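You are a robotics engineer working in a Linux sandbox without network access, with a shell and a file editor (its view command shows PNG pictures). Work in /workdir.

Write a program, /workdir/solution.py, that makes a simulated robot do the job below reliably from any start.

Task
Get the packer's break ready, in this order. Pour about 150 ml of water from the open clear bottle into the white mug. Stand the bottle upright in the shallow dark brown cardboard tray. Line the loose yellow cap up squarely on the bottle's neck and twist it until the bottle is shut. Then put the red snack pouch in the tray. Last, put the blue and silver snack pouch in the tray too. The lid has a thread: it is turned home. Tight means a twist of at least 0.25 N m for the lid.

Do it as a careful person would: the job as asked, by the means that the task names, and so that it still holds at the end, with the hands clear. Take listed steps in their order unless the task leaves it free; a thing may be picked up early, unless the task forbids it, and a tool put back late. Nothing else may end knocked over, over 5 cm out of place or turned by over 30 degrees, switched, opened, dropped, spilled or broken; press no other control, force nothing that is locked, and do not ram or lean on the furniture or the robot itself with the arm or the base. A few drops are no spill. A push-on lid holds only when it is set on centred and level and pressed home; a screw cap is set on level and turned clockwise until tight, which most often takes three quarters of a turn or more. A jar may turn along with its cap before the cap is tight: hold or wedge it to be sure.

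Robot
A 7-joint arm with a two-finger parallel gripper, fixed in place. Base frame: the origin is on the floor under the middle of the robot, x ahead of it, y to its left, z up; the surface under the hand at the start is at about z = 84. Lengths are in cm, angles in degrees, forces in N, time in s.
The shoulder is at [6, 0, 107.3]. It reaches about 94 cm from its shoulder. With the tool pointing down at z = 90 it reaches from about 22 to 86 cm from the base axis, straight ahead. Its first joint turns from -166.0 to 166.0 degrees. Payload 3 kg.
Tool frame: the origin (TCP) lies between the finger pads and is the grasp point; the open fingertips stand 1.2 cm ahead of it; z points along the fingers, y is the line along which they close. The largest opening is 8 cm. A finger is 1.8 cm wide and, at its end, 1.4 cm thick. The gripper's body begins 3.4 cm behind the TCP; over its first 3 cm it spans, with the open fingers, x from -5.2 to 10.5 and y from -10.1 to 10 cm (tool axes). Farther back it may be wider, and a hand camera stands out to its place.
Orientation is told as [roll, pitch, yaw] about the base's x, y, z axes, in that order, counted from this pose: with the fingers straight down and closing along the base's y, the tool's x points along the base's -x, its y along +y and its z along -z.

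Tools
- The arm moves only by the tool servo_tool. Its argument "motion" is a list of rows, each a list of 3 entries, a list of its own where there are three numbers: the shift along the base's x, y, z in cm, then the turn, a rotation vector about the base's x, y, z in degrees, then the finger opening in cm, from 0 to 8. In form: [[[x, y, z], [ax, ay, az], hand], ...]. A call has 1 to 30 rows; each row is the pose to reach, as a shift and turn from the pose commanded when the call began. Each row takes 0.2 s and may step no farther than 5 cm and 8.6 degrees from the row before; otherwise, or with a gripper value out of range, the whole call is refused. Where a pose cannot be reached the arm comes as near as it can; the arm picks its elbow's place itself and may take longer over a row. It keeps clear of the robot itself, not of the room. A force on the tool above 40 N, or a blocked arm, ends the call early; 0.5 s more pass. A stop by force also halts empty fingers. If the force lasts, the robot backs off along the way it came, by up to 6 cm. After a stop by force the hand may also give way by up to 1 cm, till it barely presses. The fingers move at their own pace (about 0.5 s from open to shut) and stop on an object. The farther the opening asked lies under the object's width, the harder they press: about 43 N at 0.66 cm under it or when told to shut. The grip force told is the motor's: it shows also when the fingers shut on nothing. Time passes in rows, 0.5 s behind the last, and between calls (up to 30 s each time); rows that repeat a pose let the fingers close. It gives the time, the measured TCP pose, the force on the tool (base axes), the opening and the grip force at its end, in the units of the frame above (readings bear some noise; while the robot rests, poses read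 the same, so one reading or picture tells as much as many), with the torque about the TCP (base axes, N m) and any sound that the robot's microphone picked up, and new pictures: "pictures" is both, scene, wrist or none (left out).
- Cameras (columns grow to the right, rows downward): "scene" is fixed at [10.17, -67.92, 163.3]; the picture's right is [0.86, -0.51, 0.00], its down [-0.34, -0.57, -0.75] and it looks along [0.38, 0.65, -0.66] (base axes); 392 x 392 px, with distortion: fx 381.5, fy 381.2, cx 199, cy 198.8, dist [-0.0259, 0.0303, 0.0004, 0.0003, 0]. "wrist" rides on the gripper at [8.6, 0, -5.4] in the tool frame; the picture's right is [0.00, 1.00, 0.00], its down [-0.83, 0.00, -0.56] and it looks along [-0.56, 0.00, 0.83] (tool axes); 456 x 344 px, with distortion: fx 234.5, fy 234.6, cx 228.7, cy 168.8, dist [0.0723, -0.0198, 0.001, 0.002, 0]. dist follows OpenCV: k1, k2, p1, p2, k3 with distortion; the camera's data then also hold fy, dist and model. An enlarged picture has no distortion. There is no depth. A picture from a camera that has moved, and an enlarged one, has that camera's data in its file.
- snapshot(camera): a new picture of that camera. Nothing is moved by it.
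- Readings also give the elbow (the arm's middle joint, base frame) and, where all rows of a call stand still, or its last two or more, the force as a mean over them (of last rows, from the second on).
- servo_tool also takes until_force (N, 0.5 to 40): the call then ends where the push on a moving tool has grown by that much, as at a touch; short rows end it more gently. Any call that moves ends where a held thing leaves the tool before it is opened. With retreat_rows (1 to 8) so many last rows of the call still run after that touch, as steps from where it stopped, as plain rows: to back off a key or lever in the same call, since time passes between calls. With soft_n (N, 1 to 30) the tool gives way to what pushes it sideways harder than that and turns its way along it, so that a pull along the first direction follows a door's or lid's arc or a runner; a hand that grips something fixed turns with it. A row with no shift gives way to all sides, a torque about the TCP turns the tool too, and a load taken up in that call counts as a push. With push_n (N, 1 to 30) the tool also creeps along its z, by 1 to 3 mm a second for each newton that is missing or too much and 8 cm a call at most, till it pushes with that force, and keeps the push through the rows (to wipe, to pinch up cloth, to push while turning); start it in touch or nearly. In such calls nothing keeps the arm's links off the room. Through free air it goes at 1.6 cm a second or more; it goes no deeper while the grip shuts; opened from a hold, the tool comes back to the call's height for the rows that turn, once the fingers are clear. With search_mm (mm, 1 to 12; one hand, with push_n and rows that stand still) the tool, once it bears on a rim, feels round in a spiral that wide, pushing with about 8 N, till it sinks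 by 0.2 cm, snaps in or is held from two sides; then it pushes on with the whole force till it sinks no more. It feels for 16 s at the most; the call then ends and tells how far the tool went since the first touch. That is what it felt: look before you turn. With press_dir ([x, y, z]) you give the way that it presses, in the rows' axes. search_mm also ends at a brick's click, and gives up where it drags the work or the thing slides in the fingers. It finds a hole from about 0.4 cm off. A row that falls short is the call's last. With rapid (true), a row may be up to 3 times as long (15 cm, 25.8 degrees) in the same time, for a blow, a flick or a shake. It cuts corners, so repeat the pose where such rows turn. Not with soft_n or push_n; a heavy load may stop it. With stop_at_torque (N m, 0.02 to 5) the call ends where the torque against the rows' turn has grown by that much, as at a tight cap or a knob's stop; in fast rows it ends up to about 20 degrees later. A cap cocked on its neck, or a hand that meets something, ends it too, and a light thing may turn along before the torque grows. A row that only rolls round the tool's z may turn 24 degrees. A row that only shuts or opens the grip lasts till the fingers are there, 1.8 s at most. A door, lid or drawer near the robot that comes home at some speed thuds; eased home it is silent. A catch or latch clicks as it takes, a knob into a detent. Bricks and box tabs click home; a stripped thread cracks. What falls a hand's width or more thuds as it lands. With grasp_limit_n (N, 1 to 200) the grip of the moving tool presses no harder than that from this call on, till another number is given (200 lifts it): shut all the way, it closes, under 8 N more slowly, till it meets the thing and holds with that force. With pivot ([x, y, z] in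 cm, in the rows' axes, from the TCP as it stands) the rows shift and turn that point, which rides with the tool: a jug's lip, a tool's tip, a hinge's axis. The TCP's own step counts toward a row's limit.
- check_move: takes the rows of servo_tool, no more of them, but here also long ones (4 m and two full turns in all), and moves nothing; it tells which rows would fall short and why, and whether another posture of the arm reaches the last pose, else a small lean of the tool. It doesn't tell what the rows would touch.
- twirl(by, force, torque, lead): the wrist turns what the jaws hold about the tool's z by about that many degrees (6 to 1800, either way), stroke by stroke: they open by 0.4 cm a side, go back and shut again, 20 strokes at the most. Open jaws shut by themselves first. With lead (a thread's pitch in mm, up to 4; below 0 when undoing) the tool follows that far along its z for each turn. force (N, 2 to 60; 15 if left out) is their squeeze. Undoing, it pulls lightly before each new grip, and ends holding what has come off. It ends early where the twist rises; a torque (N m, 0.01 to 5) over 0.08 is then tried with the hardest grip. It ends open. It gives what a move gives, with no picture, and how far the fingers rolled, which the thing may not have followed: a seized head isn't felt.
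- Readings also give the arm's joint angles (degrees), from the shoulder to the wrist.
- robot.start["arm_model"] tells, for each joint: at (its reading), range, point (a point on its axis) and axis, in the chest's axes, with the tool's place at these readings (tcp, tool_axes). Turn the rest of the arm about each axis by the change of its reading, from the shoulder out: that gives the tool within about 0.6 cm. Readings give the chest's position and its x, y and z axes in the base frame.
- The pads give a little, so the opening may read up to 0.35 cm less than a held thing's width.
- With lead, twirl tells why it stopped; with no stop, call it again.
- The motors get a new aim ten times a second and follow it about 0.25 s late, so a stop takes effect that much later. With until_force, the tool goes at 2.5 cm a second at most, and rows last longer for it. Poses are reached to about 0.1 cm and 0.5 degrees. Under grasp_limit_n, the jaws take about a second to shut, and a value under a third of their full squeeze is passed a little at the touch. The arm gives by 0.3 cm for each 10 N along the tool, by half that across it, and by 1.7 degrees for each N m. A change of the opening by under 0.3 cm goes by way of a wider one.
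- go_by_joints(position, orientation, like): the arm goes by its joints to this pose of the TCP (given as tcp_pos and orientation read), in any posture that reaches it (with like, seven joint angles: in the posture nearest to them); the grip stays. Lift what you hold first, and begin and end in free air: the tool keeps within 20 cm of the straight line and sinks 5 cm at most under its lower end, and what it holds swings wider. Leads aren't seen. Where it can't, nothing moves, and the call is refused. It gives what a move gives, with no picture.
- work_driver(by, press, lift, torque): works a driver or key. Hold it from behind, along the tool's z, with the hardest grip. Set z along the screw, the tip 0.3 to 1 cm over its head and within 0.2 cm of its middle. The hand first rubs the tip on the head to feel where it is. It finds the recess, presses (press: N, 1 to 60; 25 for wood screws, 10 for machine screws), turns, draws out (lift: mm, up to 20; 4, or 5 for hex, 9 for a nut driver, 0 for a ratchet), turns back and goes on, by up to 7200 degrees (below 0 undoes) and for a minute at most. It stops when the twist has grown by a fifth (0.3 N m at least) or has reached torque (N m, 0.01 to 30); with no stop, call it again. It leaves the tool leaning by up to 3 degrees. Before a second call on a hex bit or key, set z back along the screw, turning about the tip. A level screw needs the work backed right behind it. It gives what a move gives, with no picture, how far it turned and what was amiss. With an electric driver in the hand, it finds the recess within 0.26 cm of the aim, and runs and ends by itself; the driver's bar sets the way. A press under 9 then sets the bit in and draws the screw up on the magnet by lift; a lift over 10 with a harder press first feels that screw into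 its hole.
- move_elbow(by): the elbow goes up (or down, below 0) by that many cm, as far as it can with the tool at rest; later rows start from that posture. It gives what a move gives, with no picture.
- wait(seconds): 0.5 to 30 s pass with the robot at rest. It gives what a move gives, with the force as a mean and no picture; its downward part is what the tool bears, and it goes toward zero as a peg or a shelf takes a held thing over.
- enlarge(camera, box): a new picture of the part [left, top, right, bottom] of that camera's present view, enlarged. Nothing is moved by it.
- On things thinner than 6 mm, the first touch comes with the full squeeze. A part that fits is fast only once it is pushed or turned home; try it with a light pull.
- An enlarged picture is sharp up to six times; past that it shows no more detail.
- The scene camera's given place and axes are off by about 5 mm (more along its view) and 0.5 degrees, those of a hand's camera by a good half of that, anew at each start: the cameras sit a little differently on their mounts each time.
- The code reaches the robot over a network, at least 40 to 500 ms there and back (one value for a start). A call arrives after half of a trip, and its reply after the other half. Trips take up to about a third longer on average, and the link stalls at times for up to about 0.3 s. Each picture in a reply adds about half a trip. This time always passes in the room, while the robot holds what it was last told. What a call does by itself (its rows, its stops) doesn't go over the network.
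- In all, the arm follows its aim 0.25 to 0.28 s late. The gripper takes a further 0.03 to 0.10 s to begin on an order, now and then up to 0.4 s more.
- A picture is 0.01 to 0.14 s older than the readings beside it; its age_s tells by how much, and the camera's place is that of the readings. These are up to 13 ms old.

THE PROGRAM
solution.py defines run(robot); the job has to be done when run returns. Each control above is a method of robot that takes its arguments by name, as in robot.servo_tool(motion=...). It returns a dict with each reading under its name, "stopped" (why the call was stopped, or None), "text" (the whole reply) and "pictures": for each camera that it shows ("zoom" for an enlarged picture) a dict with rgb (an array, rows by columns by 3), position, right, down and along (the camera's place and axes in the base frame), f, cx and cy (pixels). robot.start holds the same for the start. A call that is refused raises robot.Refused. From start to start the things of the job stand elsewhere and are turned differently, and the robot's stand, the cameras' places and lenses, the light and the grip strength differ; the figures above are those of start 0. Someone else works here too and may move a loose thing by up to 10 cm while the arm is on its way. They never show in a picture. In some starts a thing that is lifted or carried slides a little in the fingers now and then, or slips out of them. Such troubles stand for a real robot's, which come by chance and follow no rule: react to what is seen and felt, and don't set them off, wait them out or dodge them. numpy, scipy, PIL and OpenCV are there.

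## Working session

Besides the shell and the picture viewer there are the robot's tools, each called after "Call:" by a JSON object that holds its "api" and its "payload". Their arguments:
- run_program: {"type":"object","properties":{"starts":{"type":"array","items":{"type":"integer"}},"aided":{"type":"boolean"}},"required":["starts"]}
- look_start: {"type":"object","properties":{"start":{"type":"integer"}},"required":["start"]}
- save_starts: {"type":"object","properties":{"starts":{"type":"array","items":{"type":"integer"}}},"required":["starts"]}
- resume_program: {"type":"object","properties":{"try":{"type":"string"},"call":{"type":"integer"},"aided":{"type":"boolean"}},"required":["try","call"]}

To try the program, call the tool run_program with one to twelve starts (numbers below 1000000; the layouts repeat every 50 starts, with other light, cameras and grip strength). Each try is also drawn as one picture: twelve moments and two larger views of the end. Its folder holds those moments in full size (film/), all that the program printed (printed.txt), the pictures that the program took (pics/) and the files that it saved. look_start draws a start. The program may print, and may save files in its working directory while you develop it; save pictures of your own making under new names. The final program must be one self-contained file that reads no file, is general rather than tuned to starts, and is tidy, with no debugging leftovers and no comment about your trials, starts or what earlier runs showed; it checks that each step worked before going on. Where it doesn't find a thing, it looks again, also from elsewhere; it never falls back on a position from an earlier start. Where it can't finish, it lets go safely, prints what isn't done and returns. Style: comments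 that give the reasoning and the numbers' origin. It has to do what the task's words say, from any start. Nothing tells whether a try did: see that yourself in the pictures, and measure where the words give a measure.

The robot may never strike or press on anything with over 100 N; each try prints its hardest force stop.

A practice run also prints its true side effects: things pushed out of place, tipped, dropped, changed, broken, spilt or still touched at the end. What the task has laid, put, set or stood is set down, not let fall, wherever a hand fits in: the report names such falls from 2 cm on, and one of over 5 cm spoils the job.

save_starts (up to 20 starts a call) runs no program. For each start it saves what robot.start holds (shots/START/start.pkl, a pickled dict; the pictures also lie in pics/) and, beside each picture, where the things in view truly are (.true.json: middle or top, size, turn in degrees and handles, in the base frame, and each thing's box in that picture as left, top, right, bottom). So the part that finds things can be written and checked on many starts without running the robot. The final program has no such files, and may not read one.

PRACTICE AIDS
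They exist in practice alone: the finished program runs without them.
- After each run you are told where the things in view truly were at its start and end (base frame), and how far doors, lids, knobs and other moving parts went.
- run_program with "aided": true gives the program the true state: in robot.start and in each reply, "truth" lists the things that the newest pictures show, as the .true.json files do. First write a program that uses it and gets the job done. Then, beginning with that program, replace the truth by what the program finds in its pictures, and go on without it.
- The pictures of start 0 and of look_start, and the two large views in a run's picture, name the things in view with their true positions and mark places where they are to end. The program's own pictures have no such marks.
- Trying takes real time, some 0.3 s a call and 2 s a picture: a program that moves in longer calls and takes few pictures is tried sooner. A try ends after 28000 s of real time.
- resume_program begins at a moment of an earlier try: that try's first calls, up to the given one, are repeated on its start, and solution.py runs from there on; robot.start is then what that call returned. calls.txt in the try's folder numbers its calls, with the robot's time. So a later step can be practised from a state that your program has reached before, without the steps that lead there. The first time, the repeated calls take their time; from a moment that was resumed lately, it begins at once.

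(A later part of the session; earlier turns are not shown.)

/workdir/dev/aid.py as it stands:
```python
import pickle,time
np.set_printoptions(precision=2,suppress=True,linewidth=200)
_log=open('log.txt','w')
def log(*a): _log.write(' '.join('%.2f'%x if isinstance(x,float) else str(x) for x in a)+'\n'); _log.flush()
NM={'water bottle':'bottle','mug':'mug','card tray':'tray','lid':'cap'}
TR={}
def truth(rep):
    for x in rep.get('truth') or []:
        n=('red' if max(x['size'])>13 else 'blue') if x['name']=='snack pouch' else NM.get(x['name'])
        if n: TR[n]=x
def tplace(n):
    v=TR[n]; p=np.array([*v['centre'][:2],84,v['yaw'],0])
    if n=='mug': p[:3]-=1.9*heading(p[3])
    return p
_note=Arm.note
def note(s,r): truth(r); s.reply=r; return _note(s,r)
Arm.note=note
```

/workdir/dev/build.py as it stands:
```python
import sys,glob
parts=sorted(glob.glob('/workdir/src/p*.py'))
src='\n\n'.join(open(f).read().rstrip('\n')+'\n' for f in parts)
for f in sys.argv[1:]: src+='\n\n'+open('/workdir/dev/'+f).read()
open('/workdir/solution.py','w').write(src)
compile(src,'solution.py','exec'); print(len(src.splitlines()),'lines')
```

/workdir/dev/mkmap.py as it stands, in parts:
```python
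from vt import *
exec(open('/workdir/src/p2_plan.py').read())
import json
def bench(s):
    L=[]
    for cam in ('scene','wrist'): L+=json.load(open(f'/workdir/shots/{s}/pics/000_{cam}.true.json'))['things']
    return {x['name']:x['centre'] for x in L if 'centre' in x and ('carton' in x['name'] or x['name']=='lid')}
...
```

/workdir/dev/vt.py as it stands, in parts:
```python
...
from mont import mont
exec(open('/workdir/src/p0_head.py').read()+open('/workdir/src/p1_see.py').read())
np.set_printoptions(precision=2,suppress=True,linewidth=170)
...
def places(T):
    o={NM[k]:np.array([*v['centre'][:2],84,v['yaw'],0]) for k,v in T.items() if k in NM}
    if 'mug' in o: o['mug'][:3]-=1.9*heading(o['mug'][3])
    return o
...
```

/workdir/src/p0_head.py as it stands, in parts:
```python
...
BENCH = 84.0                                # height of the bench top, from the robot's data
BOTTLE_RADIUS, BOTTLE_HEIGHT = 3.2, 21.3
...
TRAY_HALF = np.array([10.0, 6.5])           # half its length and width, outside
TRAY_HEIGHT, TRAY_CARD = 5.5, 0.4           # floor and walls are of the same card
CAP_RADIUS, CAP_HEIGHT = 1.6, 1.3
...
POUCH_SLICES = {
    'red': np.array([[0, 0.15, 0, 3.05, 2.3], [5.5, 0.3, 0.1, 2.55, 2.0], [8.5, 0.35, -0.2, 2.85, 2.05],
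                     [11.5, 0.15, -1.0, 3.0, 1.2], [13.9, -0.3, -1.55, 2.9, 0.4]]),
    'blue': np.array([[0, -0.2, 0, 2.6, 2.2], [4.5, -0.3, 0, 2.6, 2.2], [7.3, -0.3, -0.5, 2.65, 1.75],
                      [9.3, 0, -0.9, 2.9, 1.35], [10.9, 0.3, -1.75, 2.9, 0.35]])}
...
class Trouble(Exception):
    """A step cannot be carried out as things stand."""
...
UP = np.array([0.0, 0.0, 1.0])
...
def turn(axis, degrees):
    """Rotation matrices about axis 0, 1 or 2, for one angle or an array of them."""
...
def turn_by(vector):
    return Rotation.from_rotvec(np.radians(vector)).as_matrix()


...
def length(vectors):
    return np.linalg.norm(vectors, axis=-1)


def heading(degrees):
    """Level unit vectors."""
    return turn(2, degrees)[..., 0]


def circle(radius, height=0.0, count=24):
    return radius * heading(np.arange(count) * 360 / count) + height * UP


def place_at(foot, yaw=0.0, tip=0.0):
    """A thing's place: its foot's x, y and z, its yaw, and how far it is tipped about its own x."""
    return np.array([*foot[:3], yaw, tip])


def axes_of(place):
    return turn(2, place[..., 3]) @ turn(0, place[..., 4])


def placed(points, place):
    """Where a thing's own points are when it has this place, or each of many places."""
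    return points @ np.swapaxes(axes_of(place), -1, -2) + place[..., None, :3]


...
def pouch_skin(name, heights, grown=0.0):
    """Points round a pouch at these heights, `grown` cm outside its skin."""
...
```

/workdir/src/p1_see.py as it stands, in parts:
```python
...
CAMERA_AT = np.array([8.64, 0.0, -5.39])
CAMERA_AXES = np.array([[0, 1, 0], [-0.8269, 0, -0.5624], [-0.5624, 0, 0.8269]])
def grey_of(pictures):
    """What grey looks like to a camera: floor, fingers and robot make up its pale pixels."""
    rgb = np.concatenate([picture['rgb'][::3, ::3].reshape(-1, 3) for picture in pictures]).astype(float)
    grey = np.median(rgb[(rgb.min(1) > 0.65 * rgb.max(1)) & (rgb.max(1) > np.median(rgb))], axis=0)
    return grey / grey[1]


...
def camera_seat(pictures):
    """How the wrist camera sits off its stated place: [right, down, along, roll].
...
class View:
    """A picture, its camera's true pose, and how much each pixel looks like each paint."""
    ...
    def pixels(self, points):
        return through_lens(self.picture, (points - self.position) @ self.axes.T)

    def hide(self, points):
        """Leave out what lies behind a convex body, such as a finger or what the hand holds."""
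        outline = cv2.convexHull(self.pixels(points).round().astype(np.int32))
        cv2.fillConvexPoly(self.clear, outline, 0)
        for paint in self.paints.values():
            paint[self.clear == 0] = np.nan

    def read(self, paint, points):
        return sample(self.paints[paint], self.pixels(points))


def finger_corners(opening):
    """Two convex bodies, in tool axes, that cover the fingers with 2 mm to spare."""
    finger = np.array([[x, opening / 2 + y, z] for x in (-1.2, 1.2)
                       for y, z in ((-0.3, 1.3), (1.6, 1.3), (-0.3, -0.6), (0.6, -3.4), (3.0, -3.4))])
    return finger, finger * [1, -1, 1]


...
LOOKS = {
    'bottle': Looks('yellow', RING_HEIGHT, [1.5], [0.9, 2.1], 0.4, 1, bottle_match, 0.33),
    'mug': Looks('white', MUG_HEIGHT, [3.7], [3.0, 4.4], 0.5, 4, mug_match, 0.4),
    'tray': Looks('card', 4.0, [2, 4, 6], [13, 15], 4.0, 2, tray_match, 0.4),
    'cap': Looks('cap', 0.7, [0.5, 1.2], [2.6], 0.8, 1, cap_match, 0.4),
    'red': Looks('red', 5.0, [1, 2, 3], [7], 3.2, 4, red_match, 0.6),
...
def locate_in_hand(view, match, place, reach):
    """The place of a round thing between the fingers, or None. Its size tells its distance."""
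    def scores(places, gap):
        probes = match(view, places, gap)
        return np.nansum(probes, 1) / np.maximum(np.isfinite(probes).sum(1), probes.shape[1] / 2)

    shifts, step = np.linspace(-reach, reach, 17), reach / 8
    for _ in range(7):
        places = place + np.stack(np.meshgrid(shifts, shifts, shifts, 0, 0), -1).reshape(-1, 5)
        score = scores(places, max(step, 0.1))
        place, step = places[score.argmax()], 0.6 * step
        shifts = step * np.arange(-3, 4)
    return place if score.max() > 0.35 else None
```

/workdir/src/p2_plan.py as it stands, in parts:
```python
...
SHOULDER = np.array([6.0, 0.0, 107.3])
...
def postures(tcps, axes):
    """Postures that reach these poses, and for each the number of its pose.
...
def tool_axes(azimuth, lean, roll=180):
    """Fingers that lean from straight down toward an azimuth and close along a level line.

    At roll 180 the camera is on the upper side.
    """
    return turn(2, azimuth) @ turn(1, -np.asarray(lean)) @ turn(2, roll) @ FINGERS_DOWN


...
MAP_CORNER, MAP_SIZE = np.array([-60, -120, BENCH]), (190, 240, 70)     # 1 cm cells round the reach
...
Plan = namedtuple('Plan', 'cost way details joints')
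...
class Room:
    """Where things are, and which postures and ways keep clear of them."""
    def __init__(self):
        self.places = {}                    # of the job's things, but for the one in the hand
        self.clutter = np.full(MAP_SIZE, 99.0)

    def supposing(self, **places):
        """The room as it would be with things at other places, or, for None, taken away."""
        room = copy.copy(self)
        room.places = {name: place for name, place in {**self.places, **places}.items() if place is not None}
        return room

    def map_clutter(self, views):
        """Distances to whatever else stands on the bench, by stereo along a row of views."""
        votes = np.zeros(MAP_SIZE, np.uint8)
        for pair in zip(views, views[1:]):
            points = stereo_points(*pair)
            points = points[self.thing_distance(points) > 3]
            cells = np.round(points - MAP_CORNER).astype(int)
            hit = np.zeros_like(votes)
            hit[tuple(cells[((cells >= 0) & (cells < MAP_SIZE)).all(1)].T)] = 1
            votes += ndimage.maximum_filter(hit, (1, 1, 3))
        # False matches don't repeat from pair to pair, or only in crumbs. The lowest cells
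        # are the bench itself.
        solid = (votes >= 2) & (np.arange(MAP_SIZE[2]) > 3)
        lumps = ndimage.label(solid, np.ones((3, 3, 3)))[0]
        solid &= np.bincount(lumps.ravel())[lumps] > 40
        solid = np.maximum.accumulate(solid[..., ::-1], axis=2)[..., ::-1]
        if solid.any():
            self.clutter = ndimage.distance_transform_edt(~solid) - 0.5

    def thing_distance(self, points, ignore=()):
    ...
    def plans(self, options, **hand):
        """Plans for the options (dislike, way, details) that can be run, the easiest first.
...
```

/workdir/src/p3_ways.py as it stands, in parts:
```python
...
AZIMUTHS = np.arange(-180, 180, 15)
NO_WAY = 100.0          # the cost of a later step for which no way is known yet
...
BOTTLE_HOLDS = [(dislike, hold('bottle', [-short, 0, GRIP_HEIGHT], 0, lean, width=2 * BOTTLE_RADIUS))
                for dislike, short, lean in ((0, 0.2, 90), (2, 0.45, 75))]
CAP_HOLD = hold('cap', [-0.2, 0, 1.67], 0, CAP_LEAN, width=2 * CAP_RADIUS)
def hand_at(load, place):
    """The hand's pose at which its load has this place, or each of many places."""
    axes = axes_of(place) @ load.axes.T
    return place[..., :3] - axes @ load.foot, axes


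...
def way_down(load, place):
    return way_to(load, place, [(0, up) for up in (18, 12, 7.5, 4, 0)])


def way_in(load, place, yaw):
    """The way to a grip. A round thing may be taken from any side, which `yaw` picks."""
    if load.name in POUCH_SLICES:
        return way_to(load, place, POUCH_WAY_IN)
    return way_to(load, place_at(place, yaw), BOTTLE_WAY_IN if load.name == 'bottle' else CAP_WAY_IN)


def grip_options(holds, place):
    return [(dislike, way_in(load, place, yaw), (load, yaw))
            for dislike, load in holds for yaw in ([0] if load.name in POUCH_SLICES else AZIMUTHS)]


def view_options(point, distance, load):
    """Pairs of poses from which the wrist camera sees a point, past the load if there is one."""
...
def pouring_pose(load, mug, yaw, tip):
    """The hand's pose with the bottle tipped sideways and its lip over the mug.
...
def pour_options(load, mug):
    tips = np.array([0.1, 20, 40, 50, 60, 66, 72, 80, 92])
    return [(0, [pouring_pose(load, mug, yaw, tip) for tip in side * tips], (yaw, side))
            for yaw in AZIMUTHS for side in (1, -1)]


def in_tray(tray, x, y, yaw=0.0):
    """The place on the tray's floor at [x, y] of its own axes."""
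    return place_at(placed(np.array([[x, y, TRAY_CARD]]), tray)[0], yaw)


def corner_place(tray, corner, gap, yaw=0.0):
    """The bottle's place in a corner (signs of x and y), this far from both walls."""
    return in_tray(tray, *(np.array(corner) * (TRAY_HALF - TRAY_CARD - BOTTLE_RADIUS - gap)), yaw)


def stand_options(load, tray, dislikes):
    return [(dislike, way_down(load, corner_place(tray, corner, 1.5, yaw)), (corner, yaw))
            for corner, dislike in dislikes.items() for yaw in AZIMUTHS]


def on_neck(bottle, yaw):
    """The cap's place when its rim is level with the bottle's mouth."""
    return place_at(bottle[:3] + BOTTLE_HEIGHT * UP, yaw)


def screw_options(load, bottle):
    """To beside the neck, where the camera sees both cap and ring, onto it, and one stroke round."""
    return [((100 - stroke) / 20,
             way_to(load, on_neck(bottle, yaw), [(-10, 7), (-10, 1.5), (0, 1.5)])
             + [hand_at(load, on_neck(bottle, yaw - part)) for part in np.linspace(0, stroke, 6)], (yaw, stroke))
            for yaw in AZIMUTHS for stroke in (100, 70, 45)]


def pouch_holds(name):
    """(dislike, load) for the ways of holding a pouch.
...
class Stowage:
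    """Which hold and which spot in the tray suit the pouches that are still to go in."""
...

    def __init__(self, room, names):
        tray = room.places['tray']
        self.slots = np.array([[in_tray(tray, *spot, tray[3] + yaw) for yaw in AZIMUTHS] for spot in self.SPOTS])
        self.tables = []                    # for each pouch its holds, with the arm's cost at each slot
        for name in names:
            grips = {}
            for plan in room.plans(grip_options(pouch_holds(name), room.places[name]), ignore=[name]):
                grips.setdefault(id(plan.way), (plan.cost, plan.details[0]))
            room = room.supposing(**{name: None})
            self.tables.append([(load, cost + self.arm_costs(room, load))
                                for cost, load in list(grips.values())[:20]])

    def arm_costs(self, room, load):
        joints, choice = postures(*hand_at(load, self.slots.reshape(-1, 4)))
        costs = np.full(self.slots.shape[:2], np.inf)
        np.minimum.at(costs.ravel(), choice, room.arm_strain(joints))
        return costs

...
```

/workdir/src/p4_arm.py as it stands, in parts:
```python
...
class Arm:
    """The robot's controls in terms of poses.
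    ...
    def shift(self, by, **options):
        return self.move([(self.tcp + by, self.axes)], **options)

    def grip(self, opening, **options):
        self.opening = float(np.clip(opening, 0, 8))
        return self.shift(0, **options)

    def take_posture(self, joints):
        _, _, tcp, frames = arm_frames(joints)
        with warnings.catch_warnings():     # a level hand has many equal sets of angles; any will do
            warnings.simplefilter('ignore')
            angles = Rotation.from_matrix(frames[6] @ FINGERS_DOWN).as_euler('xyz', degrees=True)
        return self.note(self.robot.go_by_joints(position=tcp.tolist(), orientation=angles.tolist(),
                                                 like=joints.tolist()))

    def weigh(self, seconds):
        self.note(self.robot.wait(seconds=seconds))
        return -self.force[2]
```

```bash
cd /workdir && sed -i 's/score = scores(places, max(step, 0.1))/score = scores(places, max(step, 0.06))/' src/p1_see.py && cat > src/p5_skills.py <<'EOF'
# ------------------------------------------------------------------ looking, going, taking

TOUCH = 3.0             # a push that stands well clear of the force sensor's noise of 0.5 N
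# Bottle and cap get the full squeeze. A pouch weighs 0.6 N and is crushed or shot out by much more.
SQUEEZE = {'bottle': 200, 'cap': 200, 'red': 12, 'blue': 12}


class Worker:
    """What all steps of the job have in common."""

    def __init__(self, robot):
        self.robot, self.arm, self.room = robot, Arm(robot), Room()
        self.load = None
        self.grey = self.seat = None        # the wrist camera's colour cast and its place on the hand
        self.sightings = {}                 # for each thing the last views that agree on its place

    def as_view(self, picture):
        """A wrist picture, without the parts that the fingers and their load take up."""
        view = View(picture, self.grey, self.seat)
        axes = np.array([picture['right'], picture['down'], picture['along']]).T @ CAMERA_AXES
        bodies = finger_corners(self.arm.width)
        if self.load:
            bodies += [self.load.foot + outline_of(self.load.name) @ self.load.axes.T]
        for body in bodies:
            view.hide(picture['position'] + (body - CAMERA_AT) @ axes.T)
        return view

    def snapshot(self):
        return self.robot.snapshot(camera='wrist')['pictures']['wrist']

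    def sweep(self, radius, lean):
        """Views from along an arc high over the bench.

        The scene camera points into the midst of the work. The arc zigzags so that edges of
        any direction cross some baseline, and it ends short of the mast beside the robot.
        """
        scene = self.robot.start['pictures']['scene']
        aim = scene['position'] + scene['along'] * (BENCH - scene['position'][2]) / scene['along'][2] - SHOULDER
        middle = np.clip(np.degrees(np.arctan2(aim[1], aim[0])), -18, 18)
        arc = [(SHOULDER + (radius + 6 * (k % 2)) * heading(middle + aside) + 33 * UP,
                turn_by(0.3 * aside * heading(middle + aside)) @ tool_axes(middle + aside, lean))
               for k, aside in enumerate(range(-70, 71, 10))]
        self.travel([(np.maximum(self.arm.tcp, [-np.inf, -np.inf, 135]), self.arm.axes)])
        joints, _ = postures(*(part[None] for part in arc[0]))
        self.check(self.arm.take_posture(joints[np.argmin(abs(joints[:, 2]) + abs(joints[:, 4]))]))
        pictures = []
        for pose in arc:
            self.travel([pose], rest=2)
            pictures.append(self.snapshot())
        if self.seat is None:
            self.grey, self.seat = grey_of(pictures), camera_seat(pictures)
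        return [self.as_view(picture) for picture in pictures]

    def survey(self, names):
        """Find these things anywhere on the bench, and map what else stands there."""
        missing = list(names)
        for radius, lean in ((47, 40), (57, 52), (40, 25)):
            views = self.sweep(radius, lean)
            for name in list(missing):
                place = locate(views, name, np.array([SHOULDER[0] + 25, 0, BENCH]), 100)
                if place is not None:
                    self.room.places[name] = place
                    self.sightings[name] = sorted(views, key=lambda view: length(view.position - place[:3]))[1:3]
                    missing.remove(name)
            if not self.room.mapped:
                self.room.map_clutter(views)
            if not missing:
                return
        raise Trouble('nowhere to be seen: ' + ', '.join(missing))

    def inspect(self, name):
        """Go and look at a thing from two sides, and from farther off if it has gone. True if it has moved."""
        old = self.room.places[name]
        for distance, reach in ((30 if name == 'tray' else 24, 13), (36, 20), (48, 35)):
            options = view_options(old[:3] + LOOKS[name].height * UP, distance, self.load)
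            plan = self.go(self.room.plans(options, load=self.load))
            if plan:
                views = [self.as_view(self.snapshot())]
                self.travel(plan.way[1:], rest=2)
                views.append(self.as_view(self.snapshot()))
                place = locate(views, name, old[:3], reach)
                if place is not None:
                    self.room.places[name], self.sightings[name] = place, views
                    return length(place[:3] - old[:3]) > 1
        if self.load:
            raise Trouble(f'the {name} is no longer to be seen')
        self.survey([name])
        return True

    def still_there(self, name):
        """Sharpen a thing's place by a picture from where the hand is. False if it is not there."""
        view, old = self.as_view(self.snapshot()), self.room.places[name]
        place = locate([view], name, old[:3], 5)
        if place is None or length(place[:3] - old[:3]) > 2:
            return False
        if name in POUCH_SLICES:            # one view leaves its yaw in doubt
            self.sightings[name] = self.sightings[name][-3:] + [view]
            place = locate(self.sightings[name], name, old[:3], 5)
        self.room.places[name] = old if place is None else place
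        return place is not None

    def seems_moved(self, name):
        """Whether the scene camera, which is good to about a cm, shows a thing off its place."""
        scene, old = self.robot.start['pictures']['scene'], self.room.places[name]
        grey, size = grey_of([scene]), scene['rgb'].shape[0]
        left, top = np.clip(View(scene, grey).pixels(old[:3] + 5 * UP) - 70, 0, size - 140).astype(int).tolist()
        zoom = self.robot.enlarge(camera='scene', box=[left, top, left + 140, top + 140])['pictures']['zoom']
        place = locate([View(zoom, grey)], name, old[:3], 13)
        return place is not None and length(place[:3] - old[:3]) > 1.5

    def check(self, arrived):
        """Raise Trouble if the last move was stopped or has lost the load."""
        reason, load = self.arm.stopped, self.load
        if load and not arrived:
            self.arm.grip(0)
        if load and self.arm.width < 0.6 * load.width:
            self.load = None
            self.room.places[load.name] = place_at([*self.arm.tcp[:2], BENCH])
            raise Trouble(f'the {load.name} is not in the fingers')
        if not arrived:
            raise Trouble(reason)

    def travel(self, way, **options):
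        self.check(self.arm.move(way, **options))

    def go(self, plans):
        """Go to the start of the best plan that there is a clear route to. Returns it, or None."""
        for plan in sorted(plans, key=lambda plan: plan.cost + abs(plan.joints - self.arm.joints).max() / 150)[:25]:
            route = self.room.route(self.arm.joints, plan.joints, self.load, self.arm.width)
            if route is None:
                continue
            try:
                for joints in route:
                    self.check(self.arm.take_posture(joints))
            except self.robot.Refused:
                continue
            self.travel(plan.way[:1], rest=1)
            return plan
        return None

    def go_over(self, name, options_at):
        """Bring the load to the start of a way that ends at a thing which someone may shift meanwhile."""
        doubted = False
        for _ in range(5):
            moved = self.inspect(name)
            plan = self.go(self.room.plans(options_at(self.room.places[name]), load=self.load))
            if not plan:
                raise Trouble(f'no clear way to the {name}')
            if (doubted and not moved) or not self.seems_moved(name):
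                return plan
            doubted = True
        raise Trouble(f'the {name} keeps moving')

    def in_hand(self, load, reach):
        """Where the camera sees the bottle or cap that is between the fingers, or None."""
        held, self.load = self.load, None
        view = self.as_view(self.snapshot())
        self.load = held
        match = band_match if load.name == 'bottle' else cap_match
        return locate_in_hand(view, match, place_at(self.arm.tcp + self.arm.axes @ load.foot), reach)

    def check_hold(self):
        """Take in how far the bottle or cap has slid in the fingers."""
        place = self.in_hand(self.load, 2.5 if self.load.name == 'bottle' else 0.8)
        if place is not None:
            self.load = self.load._replace(foot=(place[:3] - self.arm.tcp) @ self.arm.axes)

    def close_in(self, load, yaw):
        """Follow the way in to a grip, looking on the way. Backs out if the thing is not there."""
        name = load.name
        for stop in range(4):
            way = way_in(load, self.room.places[name], yaw)
            self.travel([way[stop]], step=2.5, rest=2)
            if stop != 1 and not self.still_there(name):
                self.travel(way[stop::-1])
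                return False
        return True

    def take(self, name, holds_at):
        """Pick a thing up, unless it is in the hand already."""
        if self.load:
            return
        for _ in range(5):
            plan = self.go(self.room.plans(grip_options(holds_at(), self.room.places[name]), ignore=[name]))
            if plan and self.close_in(*plan.details):
                break
            if not self.inspect(name) and not plan:
                raise Trouble(f'no clear way to the {name}')
        else:
            raise Trouble(f'the {name} is never where it was seen')
        load, yaw = plan.details
        tcp, axes = way_in(load, self.room.places[name], yaw)[-1]
        if name == 'cap':                   # it is so low that the fingers must feel for the bench
            self.arm.move([(tcp - 0.7 * UP, axes)], step=0.15, until_force=TOUCH)
            if abs(self.arm.tcp[2] + 0.15 - tcp[2]) > 0.4:
                raise Trouble('the fingers did not meet the bench beside the cap')
            tcp[2] = self.arm.tcp[2] + 0.15
        self.travel([(tcp, axes)], until_force=TOUCH)
        self.load = load._replace(foot=(self.room.places.pop(name)[:3] - self.arm.tcp) @ self.arm.axes)
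        self.check(self.arm.grip(0, grasp_limit_n=SQUEEZE[name]))
        self.check(self.arm.shift(12 * UP, step=2, rest=2))

    def set_down(self, depth, step=0.3):
        """Lower the load until it bears on something, or by `depth`. Returns its foot's height."""
        self.arm.shift(-depth * UP, step=step, until_force=TOUCH)
        self.check(True)
        return (self.arm.tcp + self.arm.axes @ self.load.foot)[2]

    def release(self, yaw=0.0):
        load, self.load = self.load, None
        self.room.places[load.name] = place_at(self.arm.tcp + self.arm.axes @ load.foot, yaw)
        self.arm.grip(8)
        return load
EOF
cat > src/p6_job.py <<'EOF'
# ------------------------------------------------------------------ the job

WATER = 150.0           # ml, from the task
ML_PER_NEWTON = 1000 / 9.81
# Tipped by 78.5 degrees, the bottle keeps 4.1 N of itself and water; each further degree lets 21 ml go.
BRIM_TIP, BRIM_WEIGHT, ML_PER_DEGREE = 78.5, 4.1, 21.0
TIGHT = 0.38            # N m: the task's 0.25, and five times the torque sensor's noise on top
STIFFNESS = 25.0        # N per cm by which the arm gives, pressing down


class Job(Worker):
    """The steps of the task. Each may be run again after a Trouble, and then goes on from where things are."""

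    def __init__(self, robot):
        super().__init__(robot)
        self.full_weight = None
        self.corner = None

    def find_things(self):
        self.survey([name for name in LOOKS if name not in self.room.places])

    def pour_water(self):
        """Pour by weight, in shrinking helpings, since what is too much cannot be taken back."""
        self.take('bottle', lambda: BOTTLE_HOLDS)
        yaw, side = self.go_over('mug', lambda mug: pour_options(self.load, mug)).details
        self.check_hold()
        tip = 0.1

        def tip_to(goal, swing):
            nonlocal tip
            angles, tip = np.linspace(tip, goal, int(abs(goal - tip) / swing) + 2), goal
            self.travel([pouring_pose(self.load, self.room.places['mug'], yaw, side * angle) for angle in angles])

        tip_to(55, 4)
        weight = self.arm.weigh(25)
        self.full_weight = self.full_weight or weight
        brim = BRIM_TIP + (BRIM_WEIGHT - weight) * ML_PER_NEWTON / ML_PER_DEGREE
        tip_to(np.clip(brim, 58, 90), 2)
        for share in (0.55, 0.9, 1, 1, 1, 1, 1, 1):
            missing = WATER - (self.full_weight - weight) * ML_PER_NEWTON
            if missing < 7:                 # as fine as the weighing
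                break
            tip_to(min(tip + share * missing / ML_PER_DEGREE, 100), 0.3)
            self.arm.weigh(6)               # the stream dies down
            weight = self.arm.weigh(8 if share < 0.9 else 20)
        tip_to(0.1, 4)
        if missing >= 7:
            raise Trouble(f'{missing:.0f} ml of the water are still missing')

    def corner_costs(self):
        """For each corner of the tray, how hard a bottle in it makes the rest of the job."""
        room = self.room.supposing(cap=None)
        stowage, costs = Stowage(room, ['red', 'blue']), {}
        for corner in ((1, 1), (1, -1), (-1, 1), (-1, -1)):
            then = room.supposing(bottle=corner_place(room.places['tray'], corner, 0))
            screwing = then.plans(screw_options(CAP_HOLD, then.places['bottle']), ignore=['bottle'])
            costs[corner] = 3 * NO_WAY
            if screwing:
                choices = stowage.choices(then)
                costs[corner] = screwing[0].cost + (choices[0][0] if choices else 2 * NO_WAY) / 3
        return costs

    def stand_bottle(self):
        """Stand the bottle in a corner of the tray, whose walls will keep it from turning with the cap."""
        self.take('bottle', lambda: BOTTLE_HOLDS)
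        plan = self.go_over('tray', lambda tray: stand_options(self.load, tray, self.corner_costs()))
        (corner, yaw), tray = plan.details, self.room.places['tray']
        self.travel(plan.way[1:3], rest=2)
        self.check_hold()
        self.travel(way_down(self.load, corner_place(tray, corner, 1.5, yaw))[2:3])
        if abs(self.set_down(10, step=0.5) - BENCH - TRAY_CARD) > 2.2:
            raise Trouble('the bottle did not come down on the floor of the tray')
        self.check(self.arm.shift(0.4 * UP))
        # The slide goes 3 mm past the walls, which is more than the tray's place can be off.
        slide = corner_place(tray, corner, -0.3)[:3] - corner_place(tray, corner, 1.5)[:3]
        self.corner = slide / length(slide)
        self.check(self.arm.shift(slide, step=0.3))
        self.set_down(1.2, step=0.1)
        load = self.release()
        self.room.places['bottle'][2] = BENCH + TRAY_CARD
        self.travel(way_in(load, self.room.places['bottle'], yaw)[-2::-1], step=2)
        self.inspect('bottle')
        self.inspect('tray')
        if not self.lies_in_tray('bottle'):
            raise Trouble('the bottle stands beside the tray')

    def lies_in_tray(self, name):
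        tray = self.room.places['tray']
        middle = placed(np.array([[0, 0, 5]]), self.room.places[name])[0]
        return (abs((middle - tray[:3]) @ axes_of(tray))[:2] < TRAY_HALF).all()

    def seat_cap(self):
        """Put the cap on the neck. Returns the yaw at which a stroke begins, and its length."""
        self.take('cap', lambda: [(0, CAP_HOLD)])
        for _ in range(3):
            plan = self.go(self.room.plans(screw_options(self.load, self.room.places['bottle']), ignore=['bottle']))
            if not plan:
                raise Trouble("no clear way to the bottle's neck")
            if self.still_there('bottle'):
                break
            self.inspect('bottle')
        self.travel(plan.way[1:2], step=2, rest=2)
        self.check_hold()
        if not self.still_there('bottle'):
            raise Trouble("the bottle's neck is not to be seen")
        tcp, axes = hand_at(self.load, on_neck(self.room.places['bottle'], plan.details[0]))
        # Centred, the cap sinks by 6.5 mm before it meets the thread; else it stays on the rim.
        for offset in [0, *circle(0.17, count=4), *circle(0.33, count=6)]:
            for _ in range(2):              # the second move takes up what the first has missed
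                self.travel([(tcp + offset + 0.5 * UP, axes)], step=1.5)
            if self.set_down(1.7, step=0.1) < BENCH + TRAY_CARD + BOTTLE_HEIGHT - 0.33:
                return plan.details
            self.check(self.arm.shift(0.6 * UP))
        raise Trouble('the cap does not go over the neck')

    def screw_cap(self):
        """Turn the cap home, stroke by stroke.

        Once it is seated the bottle would turn along. So the later strokes press it onto the
        tray's floor and lean it into the corner, and friction holds it.
        """
        yaw, stroke = self.seat_cap()
        arm = self.arm
        cap = place_at(arm.tcp + arm.axes @ self.load.foot, yaw)
        level = BENCH + TRAY_CARD + BOTTLE_HEIGHT - 0.65
        for turned in range(0, 900, stroke):
            firm = turned >= 240
            press = min(1.1 * arm.squeeze, 30) if firm else 8
            for _ in range(2):
                self.check(arm.shift((arm.force[2] - press) / STIFFNESS * UP, step=0.2, rest=2))
            # The rolling bottle tries to climb out of the corner, so the lean is turned against that.
            lean = firm * min(0.6 + (turned - 240) / 500, 1.2) * turn(2, -25) @ self.corner
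            self.check(arm.shift(lean, step=0.15))
            axis = cap[:3] + lean
            way = [(axis + turn(2, -angle) @ (arm.tcp - axis) - angle / 800 * UP, turn(2, -angle) @ arm.axes)
                   for angle in np.linspace(0, stroke, 30 if firm else 15)]
            stalled = not arm.move(way, stop_at_torque=TIGHT) and 'torque' in arm.stopped
            arm.shift(arm.force / STIFFNESS - lean / 2)
            self.load = None
            arm.grip(5)
            if stalled and turned + stroke > 150:
                break
            cap[2] = level - min((turned + stroke) / 900, 0.2)
            self.travel([hand_at(CAP_HOLD, cap)], rest=2)
            seen = self.in_hand(CAP_HOLD, 1.0)
            if seen is None:
                self.room.places['cap'] = place_at([*cap[:2], BENCH])
                raise Trouble('the cap has come off the neck')
            cap[:2] = self.room.places['bottle'][:2] = seen[:2]
            self.travel([hand_at(CAP_HOLD, cap)])
            self.load = CAP_HOLD
            self.check(arm.grip(0))
        else:
            raise Trouble('the cap does not get tight')
        self.check(arm.shift(8 * UP, step=2))
        arm.grip(8)

    def stow(self, *names):
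        """Stand the first of these pouches in the tray, leaving room for the other."""
        name, choices = names[0], []

        def best_holds():
            choices[:] = Stowage(self.room, names).choices(self.room)
            return [(cost, load) for cost, load, _ in choices[:6]]

        if not self.load:
            self.inspect('tray')
            self.inspect(name)
        self.take(name, best_holds)
        choices[:] = Stowage(self.room, names, self.load).choices(self.room)
        plan = self.go(self.room.plans([(cost, way_down(self.load, slot), slot) for cost, _, slot in choices],
                                       load=self.load))
        if not plan:
            raise Trouble('no clear way to a free spot in the tray')
        self.travel(plan.way[1:3], step=2.5)
        if self.set_down(10, step=0.4) > BENCH + 3.5:
            raise Trouble('the pouch did not come down on the floor of the tray')
        self.release(plan.details[3])
        self.travel(plan.way[-2::-1], step=2, rest=2)
        self.room.places[name] = plan.details
        self.inspect(name)
        if not self.lies_in_tray(name):
            raise Trouble('the pouch is beside the tray')

    def back_off(self):
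        """After a Trouble: up and away, with empty fingers open."""
        if not self.load:
            self.arm.grip(8)
        self.arm.shift(max(BENCH + 30 - self.arm.tcp[2], 0) * UP, step=2)

    def attempt(self, step):
        for _ in range(4):
            try:
                step()
                return True
            except (Trouble, self.robot.Refused) as trouble:
                print('Trouble:', trouble)
                self.back_off()
        return False


def run(robot):
    job = Job(robot)
    steps = [('finding the things', job.find_things),
             ('pouring the water', job.pour_water),
             ('standing the bottle in the tray', job.stand_bottle),
             ('shutting the bottle', job.screw_cap),
             ('putting the red pouch in the tray', lambda: job.stow('red', 'blue')),
             ('putting the blue pouch in the tray', lambda: job.stow('blue'))]
    for number, (_, step) in enumerate(steps):
        if not job.attempt(step):
            print('Not done:', ', '.join(label for label, _ in steps[number:]))
            return
    print('The break is ready.')
EOF
python3 - <<'EOF'
s=open('/workdir/src/p1_see.py').read()
s=s.replace("    return finger, finger * [1, -1, 1]\n",'''    return [finger, finger * [1, -1, 1]]


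def outline_of(name):
    """Points, in its own axes, of a convex body that covers a carried thing."""
    if name in POUCH_SLICES:
        return pouch_skin(name, POUCH_SLICES[name][:, 0], 0.5)
    rings = {'bottle': ((3.4, 0), (3.4, 14), (1.8, BOTTLE_HEIGHT)), 'cap': ((1.9, 0), (1.9, CAP_HEIGHT))}
    return np.concatenate([circle(*ring) for ring in rings[name]])
''')
open('/workdir/src/p1_see.py','w').write(s)
s=open('/workdir/src/p2_plan.py').read()
s=s.replace("        self.clutter = np.full(MAP_SIZE, 99.0)\n","        self.clutter, self.mapped = np.full(MAP_SIZE, 99.0), False\n")
s=s.replace("            self.clutter = ndimage.distance_transform_edt(~solid) - 0.5\n","            self.clutter, self.mapped = ndimage.distance_transform_edt(~solid) - 0.5, True\n")
open('/workdir/src/p2_plan.py','w').write(s)
s=open('/workdir/src/p3_ways.py').read()
a=s.index("    def __init__(self, room, names):"); b=s.index("    def arm_costs")
s=s[:a]+'''    def __init__(self, room, names, held=None):
        tray = room.places['tray']
        self.slots = np.array([[in_tray(tray, *spot, tray[3] + yaw) for yaw in AZIMUTHS] for spot in self.SPOTS])
        self.tables = []                    # for each pouch its holds, with the arm's cost at each slot
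        for name in names:
            grips = self.handiest_grips(room, name) if name in room.places else [(0, held)]
            room = room.supposing(**{name: None})
            self.tables.append([(load, cost + self.arm_costs(room, load)) for cost, load in grips])

    @staticmethod
    def handiest_grips(room, name):
        grips = {}
        for plan in room.plans(grip_options(pouch_holds(name), room.places[name]), ignore=[name]):
            grips.setdefault(id(plan.way), (plan.cost, plan.details[0]))
        return list(grips.values())[:20]

'''+s[b:]
open('/workdir/src/p3_ways.py','w').write(s)
EOF
cat > dev/hook.py <<'EOF'
import traceback
_print=print
def print(*a): log('PRINT',*a); _print(*a)
SHOTS=[]; JOB=[]; DEPTH=[0]
def _fmt(x):
    if isinstance(x,Plan): return 'Plan(%.1f %s q%s)'%(x.cost,_fmt(x.details),x.joints.round().astype(int))
    if isinstance(x,Load): return '%s:%d/%d'%(x.name,round(np.degrees(np.arctan2(-x.axes[1,0],x.axes[1,1]))),round(np.degrees(np.arccos(np.clip(-x.axes[2,2],-1,1)))))
    if isinstance(x,tuple): return '('+','.join(map(_fmt,x))+')'
    if isinstance(x,dict): return '{'+','.join('%s:%s'%(k,_fmt(v)) for k,v in x.items())+'}'
    if isinstance(x,list): return '[%d]'%len(x)
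    if isinstance(x,float): return '%.2f'%x
    if callable(x): return 'f'
    return str(x)
def terr(n,p):
    if p is None or n not in TR: return ''
    e=p-tplace(n); m=180 if n=='tray' else 360
    return 'ERR %.2f %.2f %d'%(e[0],e[1],0 if n in('cap','bottle') else (e[3]+m/2)%m-m/2)+(' tilt%d'%TR[n]['tilt'] if TR[n]['tilt'] else '')
def tstr(n): return '%s%s y%d t%d'%(n,TR[n]['centre'],TR[n]['yaw'],TR[n]['tilt']) if n in TR else ''
def wrap(cls,name):
    f=getattr(cls,name)
    def g(s,*a,**k):
        t=time.process_time(); DEPTH[0]+=1
        if isinstance(s,Worker) and not JOB: JOB.append(s)
        try: r=f(s,*a,**k)
        finally: DEPTH[0]-=1
        j=JOB[0]; x=''
        if name in('inspect','still_there'): x=str(j.room.places[a[0]])+' '+terr(a[0],j.room.places[a[0]])
        if name=='survey': x='seat %s\n'%j.seat+'\n'.join('     %s %s %s'%(n,p,terr(n,p)) for n,p in j.room.places.items())
        if name=='in_hand': x=terr(a[0].name,r)+' '+tstr(a[0].name)
        if name in('take','check_hold','set_down') and j.load: x='w%.2f sq%.0f foot%s %s'%(j.arm.width,j.arm.squeeze,j.load.foot,tstr(j.load.name))
        log('%5.0f%s%s%s -> %s %s'%(j.arm.reply['clock'],' '*(1+DEPTH[0]),name,_fmt(a),_fmt(r),x),'cpu%.0f'%(time.process_time()-t) if time.process_time()-t>3 else '')
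        return r
    setattr(cls,name,g)
for n in 'survey inspect still_there seems_moved go in_hand check_hold take set_down'.split(): wrap(Worker,n)
for n in 'corner_costs pour_water stand_bottle seat_cap screw_cap stow'.split(): wrap(Job,n)
wrap(Arm,'weigh')
_fit=fit; BEST=[0]
def fit(*a,**k): r=_fit(*a,**k); BEST[0]=max(BEST[0],r[1]); return r
_locate=locate
def locate(views,name,*a,**k):
    BEST[0]=0; r=_locate(views,name,*a,**k); _log.write('<%s %.2f #%d>'%(name[:3],BEST[0],len(SHOTS)-1)); return r
_asv=Worker.as_view
def as_view(s,p,*a,**k):
    SHOTS.append(dict(pic=p,width=s.arm.width,load=s.load and tuple(s.load),T={n:dict(v) for n,v in TR.items()},places={n:p.copy() for n,p in s.room.places.items()})); return _asv(s,p,*a,**k)
Worker.as_view=as_view
def snapshot(s): r=s.robot.snapshot(camera='wrist'); truth(r); return r['pictures']['wrist']
Worker.snapshot=snapshot
_move=Arm.move
def move(s,way,*a,**k):
    f0=s.force; r=_move(s,way,*a,**k)
    if 'stop_at_torque' in k: log('   TURN',s.tcp,'F',f0,s.force,'T',s.reply['torque'],'w',s.width,tstr('bottle'),tstr('cap'),'rel %d'%((TR['bottle']['yaw']-TR['cap']['yaw'])%360) if 'cap' in TR else '',(s.stopped or '')[:70])
    elif not r and 'as much as was asked' not in s.stopped: log('   STOP',s.reply['clock'],s.tcp,s.stopped)
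    elif r and length(s.tcp-way[-1][0])>.8: log('   SHORT',s.reply['clock'],s.tcp,way[-1][0],s.joints)
    return r
Arm.move=move
_note2=Arm.note
def note2(s,r):
    for k in r:
        if 'sound' in k or 'heard' in k: log('   SOUND',r['clock'],k,r[k])
    return _note2(s,r)
Arm.note=note2
_run=run
def run(robot):
    try: _run(robot)
    except Exception: log(traceback.format_exc()); raise
    finally:
        j=JOB[0]; pickle.dump(dict(shots=SHOTS,grey=j.grey,seat=j.seat,H=(j.room.clutter<0).sum(2),places=j.room.places),open('shots.pkl','wb'))
EOF
python3 dev/build.py aid.py hook.py; timeout 100 python3 dev/pt.py 19
```

```text
1462 lines
Traceback (most recent call last):
  File "/workdir/dev/pt.py", line 18, in <module>
    S=Stowage(r.supposing(cap=None),['red','blue']); o.append('%d,%d %.0fs'%(len(S.tables[0]),len(S.tables[1]),time.time()-t0))
  File "<string>", line 851, in __init__
  File "<string>", line 861, in arm_costs
  File "<string>", line 713, in hand_at
  File "<string>", line 85, in axes_of
IndexError: index 4 is out of bounds for axis 1 with size 4
```

Call:
{"api": "run_program", "payload": {"starts": [0,30], "aided": true}}

```text
start 0: the program crashed; ended at 228 s after 81 calls; force stops 0; side effects: water is still touched; picture: runs/016_start0/film.png
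truly, at the start (base frame, cm): water bottle middle [37.3, -13.1, 94.6], turned -179.0 degrees; mug middle [42.1, -35.1, 88.7], turned -106.0 degrees; card tray inside top [88.3, 2.0, 84.4], turned -63.0 degrees; snack pouch middle [70.0, 12.5, 91.1], turned 124.0 degrees; card tray middle [88.3, 2.0, 86.7], turned -63.0 degrees; snack pouch middle [40.6, -21.5, 89.5], turned -155.0 degrees; lid middle [47.0, 10.0, 84.6], turned -90.0 degrees
truly, at the end (base frame, cm): water bottle middle [38.6, 13.2, 105.0], turned -135.0 degrees; mug middle [42.1, -35.1, 88.7], turned -106.0 degrees; snack pouch middle [70.0, 12.5, 91.1], turned 124.0 degrees; card tray middle [88.3, 2.0, 86.7], turned -63.0 degrees; snack pouch middle [40.6, -21.5, 89.5], turned -155.0 degrees; lid middle [47.0, 10.0, 84.6], turned -90.0 degrees
truly, parts that move: tall carton front flap turns from 0 (shut) to 150 (open) degrees: 211.3 at the start, 211.3 to 211.3 on the way, 211.3 at the end; large carton front flap turns from 0 (shut) to 150 (open) degrees: 213.3 at the start, 213.3 to 213.3 on the way, 213.3 at the end; ochre carton front flap turns from 0 (shut) to 150 (open) degrees: 218.2 at the start, 218.2 to 218.2 on the way, 218.2 at the end; wide carton front flap turns from 0 (shut) to 150 (open) degrees: 221.2 at the start, 221.2 to 221.2 on the way, 221.2 at the end; small carton left flap turns from 0 (shut) to 110 (open) degrees: 108 at the start, 108 to 108 on the way, 108 at the end; small carton front flap turns from 0 (shut) to 110 (open) degrees: 104 at the start, 104 to 104 on the way, 104 at the end; small carton back flap turns from 0 (shut) to 110 (open) degrees: 102 at the start, 102 to 102 on the way, 102 at the end; small carton right flap turns from 0 (shut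) to 110 (open) degrees: 98 at the start, 98 to 98 on the way, 98 at the end
Traceback (most recent call last):
  File "solution.py", line 1459, in run
    try: _run(robot)
         ~~~~^^^^^^^
  File "solution.py", line 1371, in run
    if not job.attempt(step):
           ~~~~~~~~~~~^^^^^^
  File "solution.py", line 1354, in attempt
    step()
    ~~~~^^
  File "solution.py", line 1419, in g
    try: r=f(s,*a,**k)
           ~^^^^^^^^^^
  File "solution.py", line 1226, in stand_bottle
    plan = self.go_over('tray', lambda tray: stand_options(self.load, tray, self.corner_costs()))
  File "solution.py", line 1091, in go_over
    plan = self.go(self.room.plans(options_at(self.room.places[name]), load=self.load))
                                   ~~~~~~~~~~^^^^^^^^^^^^^^^^^^^^^^^^
  File "solution.py", line 1226, in <lambda>
    plan = self.go_over('tray', lambda tray: stand_options(self.load, tray, self.corner_costs()))
                                                                            ~~~~~~~~~~~~~~~~~^^
  File "solution.py", line 1419, in g
    try: r=f(s,*a,**k)
           ~^^^^^^^^^^
  File "solution.py", line 1213, in corner_costs
    stowage, costs = Stowage(room, ['red', 'blue']), {}
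                     ~~~~~~~^^^^^^^^^^^^^^^^^^^^^^^
  File "solution.py", line 853, in __init__
    self.tables.append([(load, cost + self.arm_costs(room, load)) for cost, load in grips])
                                      ~~~~~~~~~~~~~~^^^^^^^^^^^^
  File "solution.py", line 863, in arm_costs
    joints, choice = postures(*hand_at(load, self.slots.reshape(-1, 4)))
                               ~~~~~~~^^^^^^^^^^^^^^^^^^^^^^^^^^^^^^^^^
  File "solution.py", line 715, in hand_at
    axes = axes_of(place) @ load.axes.T
           ~~~~~~~^^^^^^^
  File "solution.py", line 85, in axes_of
    return turn(2, place[..., 3]) @ turn(0, place[..., 4])
                                            ~~~~~^^^^^^^^
IndexError: index 4 is out of bounds for axis 1 with size 4

start 30: the program crashed; ended at 248 s after 98 calls; force stops 0; side effects: water is still touched; picture: runs/016_start30/film.png
truly, at the start (base frame, cm): water bottle middle [7.0, 41.9, 94.6], turned 29.0 degrees; mug middle [32.0, 26.1, 88.7], turned -4.0 degrees; card tray inside top [43.5, 50.4, 84.4], turned -121.0 degrees; snack pouch middle [30.2, 58.6, 91.1], turned -63.0 degrees; card tray middle [43.5, 50.4, 86.7], turned -121.0 degrees; snack pouch middle [50.2, 7.8, 89.5], turned 79.0 degrees; lid middle [15.5, 43.8, 84.6], turned -45.0 degrees
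truly, at the end (base frame, cm): water bottle middle [18.2, 32.7, 94.9], turned -167.0 degrees; mug middle [32.0, 26.1, 88.7], turned -4.0 degrees; card tray inside top [43.5, 50.4, 84.4], turned -121.0 degrees; snack pouch middle [30.2, 58.6, 91.1], turned -63.0 degrees; card tray middle [43.5, 50.4, 86.7], turned -121.0 degrees; snack pouch middle [50.2, 7.8, 89.5], turned 79.0 degrees; lid middle [15.5, 43.8, 84.6], turned -45.0 degrees
truly, parts that move: small carton front flap turns from 0 (shut) to 110 (open) degrees: 104 at the start, 104 to 104 on the way, 104 at the end; small carton left flap turns from 0 (shut) to 110 (open) degrees: 108 at the start, 108 to 108 on the way, 108 at the end
Trouble: stopped in row 1: the force on the tool changed by as much as was asked; the commanded pose now lies on the row's line, as far along as the tool got
Trouble: stopped in row 1: the force on the tool changed by as much as was asked; the commanded pose now lies on the row's line, as far along as the tool got
Traceback (most recent call last):
  File "solution.py", line 1459, in run
    try: _run(robot)
         ~~~~^^^^^^^
  File "solution.py", line 1371, in run
    if not job.attempt(step):
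           ~~~~~~~~~~~^^^^^^
  File "solution.py", line 1354, in attempt
    step()
    ~~~~^^
  File "solution.py", line 1419, in g
    try: r=f(s,*a,**k)
           ~^^^^^^^^^^
  File "solution.py", line 1226, in stand_bottle
    plan = self.go_over('tray', lambda tray: stand_options(self.load, tray, self.corner_costs()))
  File "solution.py", line 1091, in go_over
    plan = self.go(self.room.plans(options_at(self.room.places[name]), load=self.load))
                                   ~~~~~~~~~~^^^^^^^^^^^^^^^^^^^^^^^^
  File "solution.py", line 1226, in <lambda>
    plan = self.go_over('tray', lambda tray: stand_options(self.load, tray, self.corner_costs()))
                                                                            ~~~~~~~~~~~~~~~~~^^
  File "solution.py", line 1419, in g
    try: r=f(s,*a,**k)
           ~^^^^^^^^^^
  File "solution.py", line 1213, in corner_costs
    stowage, costs = Stowage(room, ['red', 'blue']), {}
                     ~~~~~~~^^^^^^^^^^^^^^^^^^^^^^^
  File "solution.py", line 853, in __init__
    self.tables.append([(load, cost + self.arm_costs(room, load)) for cost, load in grips])
                                      ~~~~~~~~~~~~~~^^^^^^^^^^^^
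  File "solution.py", line 863, in arm_costs
    joints, choice = postures(*hand_at(load, self.slots.reshape(-1, 4)))
                               ~~~~~~~^^^^^^^^^^^^^^^^^^^^^^^^^^^^^^^^^
  File "solution.py", line 715, in hand_at
    axes = axes_of(place) @ load.axes.T
           ~~~~~~~^^^^^^^
  File "solution.py", line 85, in axes_of
    return turn(2, place[..., 3]) @ turn(0, place[..., 4])
                                            ~~~~~^^^^^^^^
IndexError: index 4 is out of bounds for axis 1 with size 4
```

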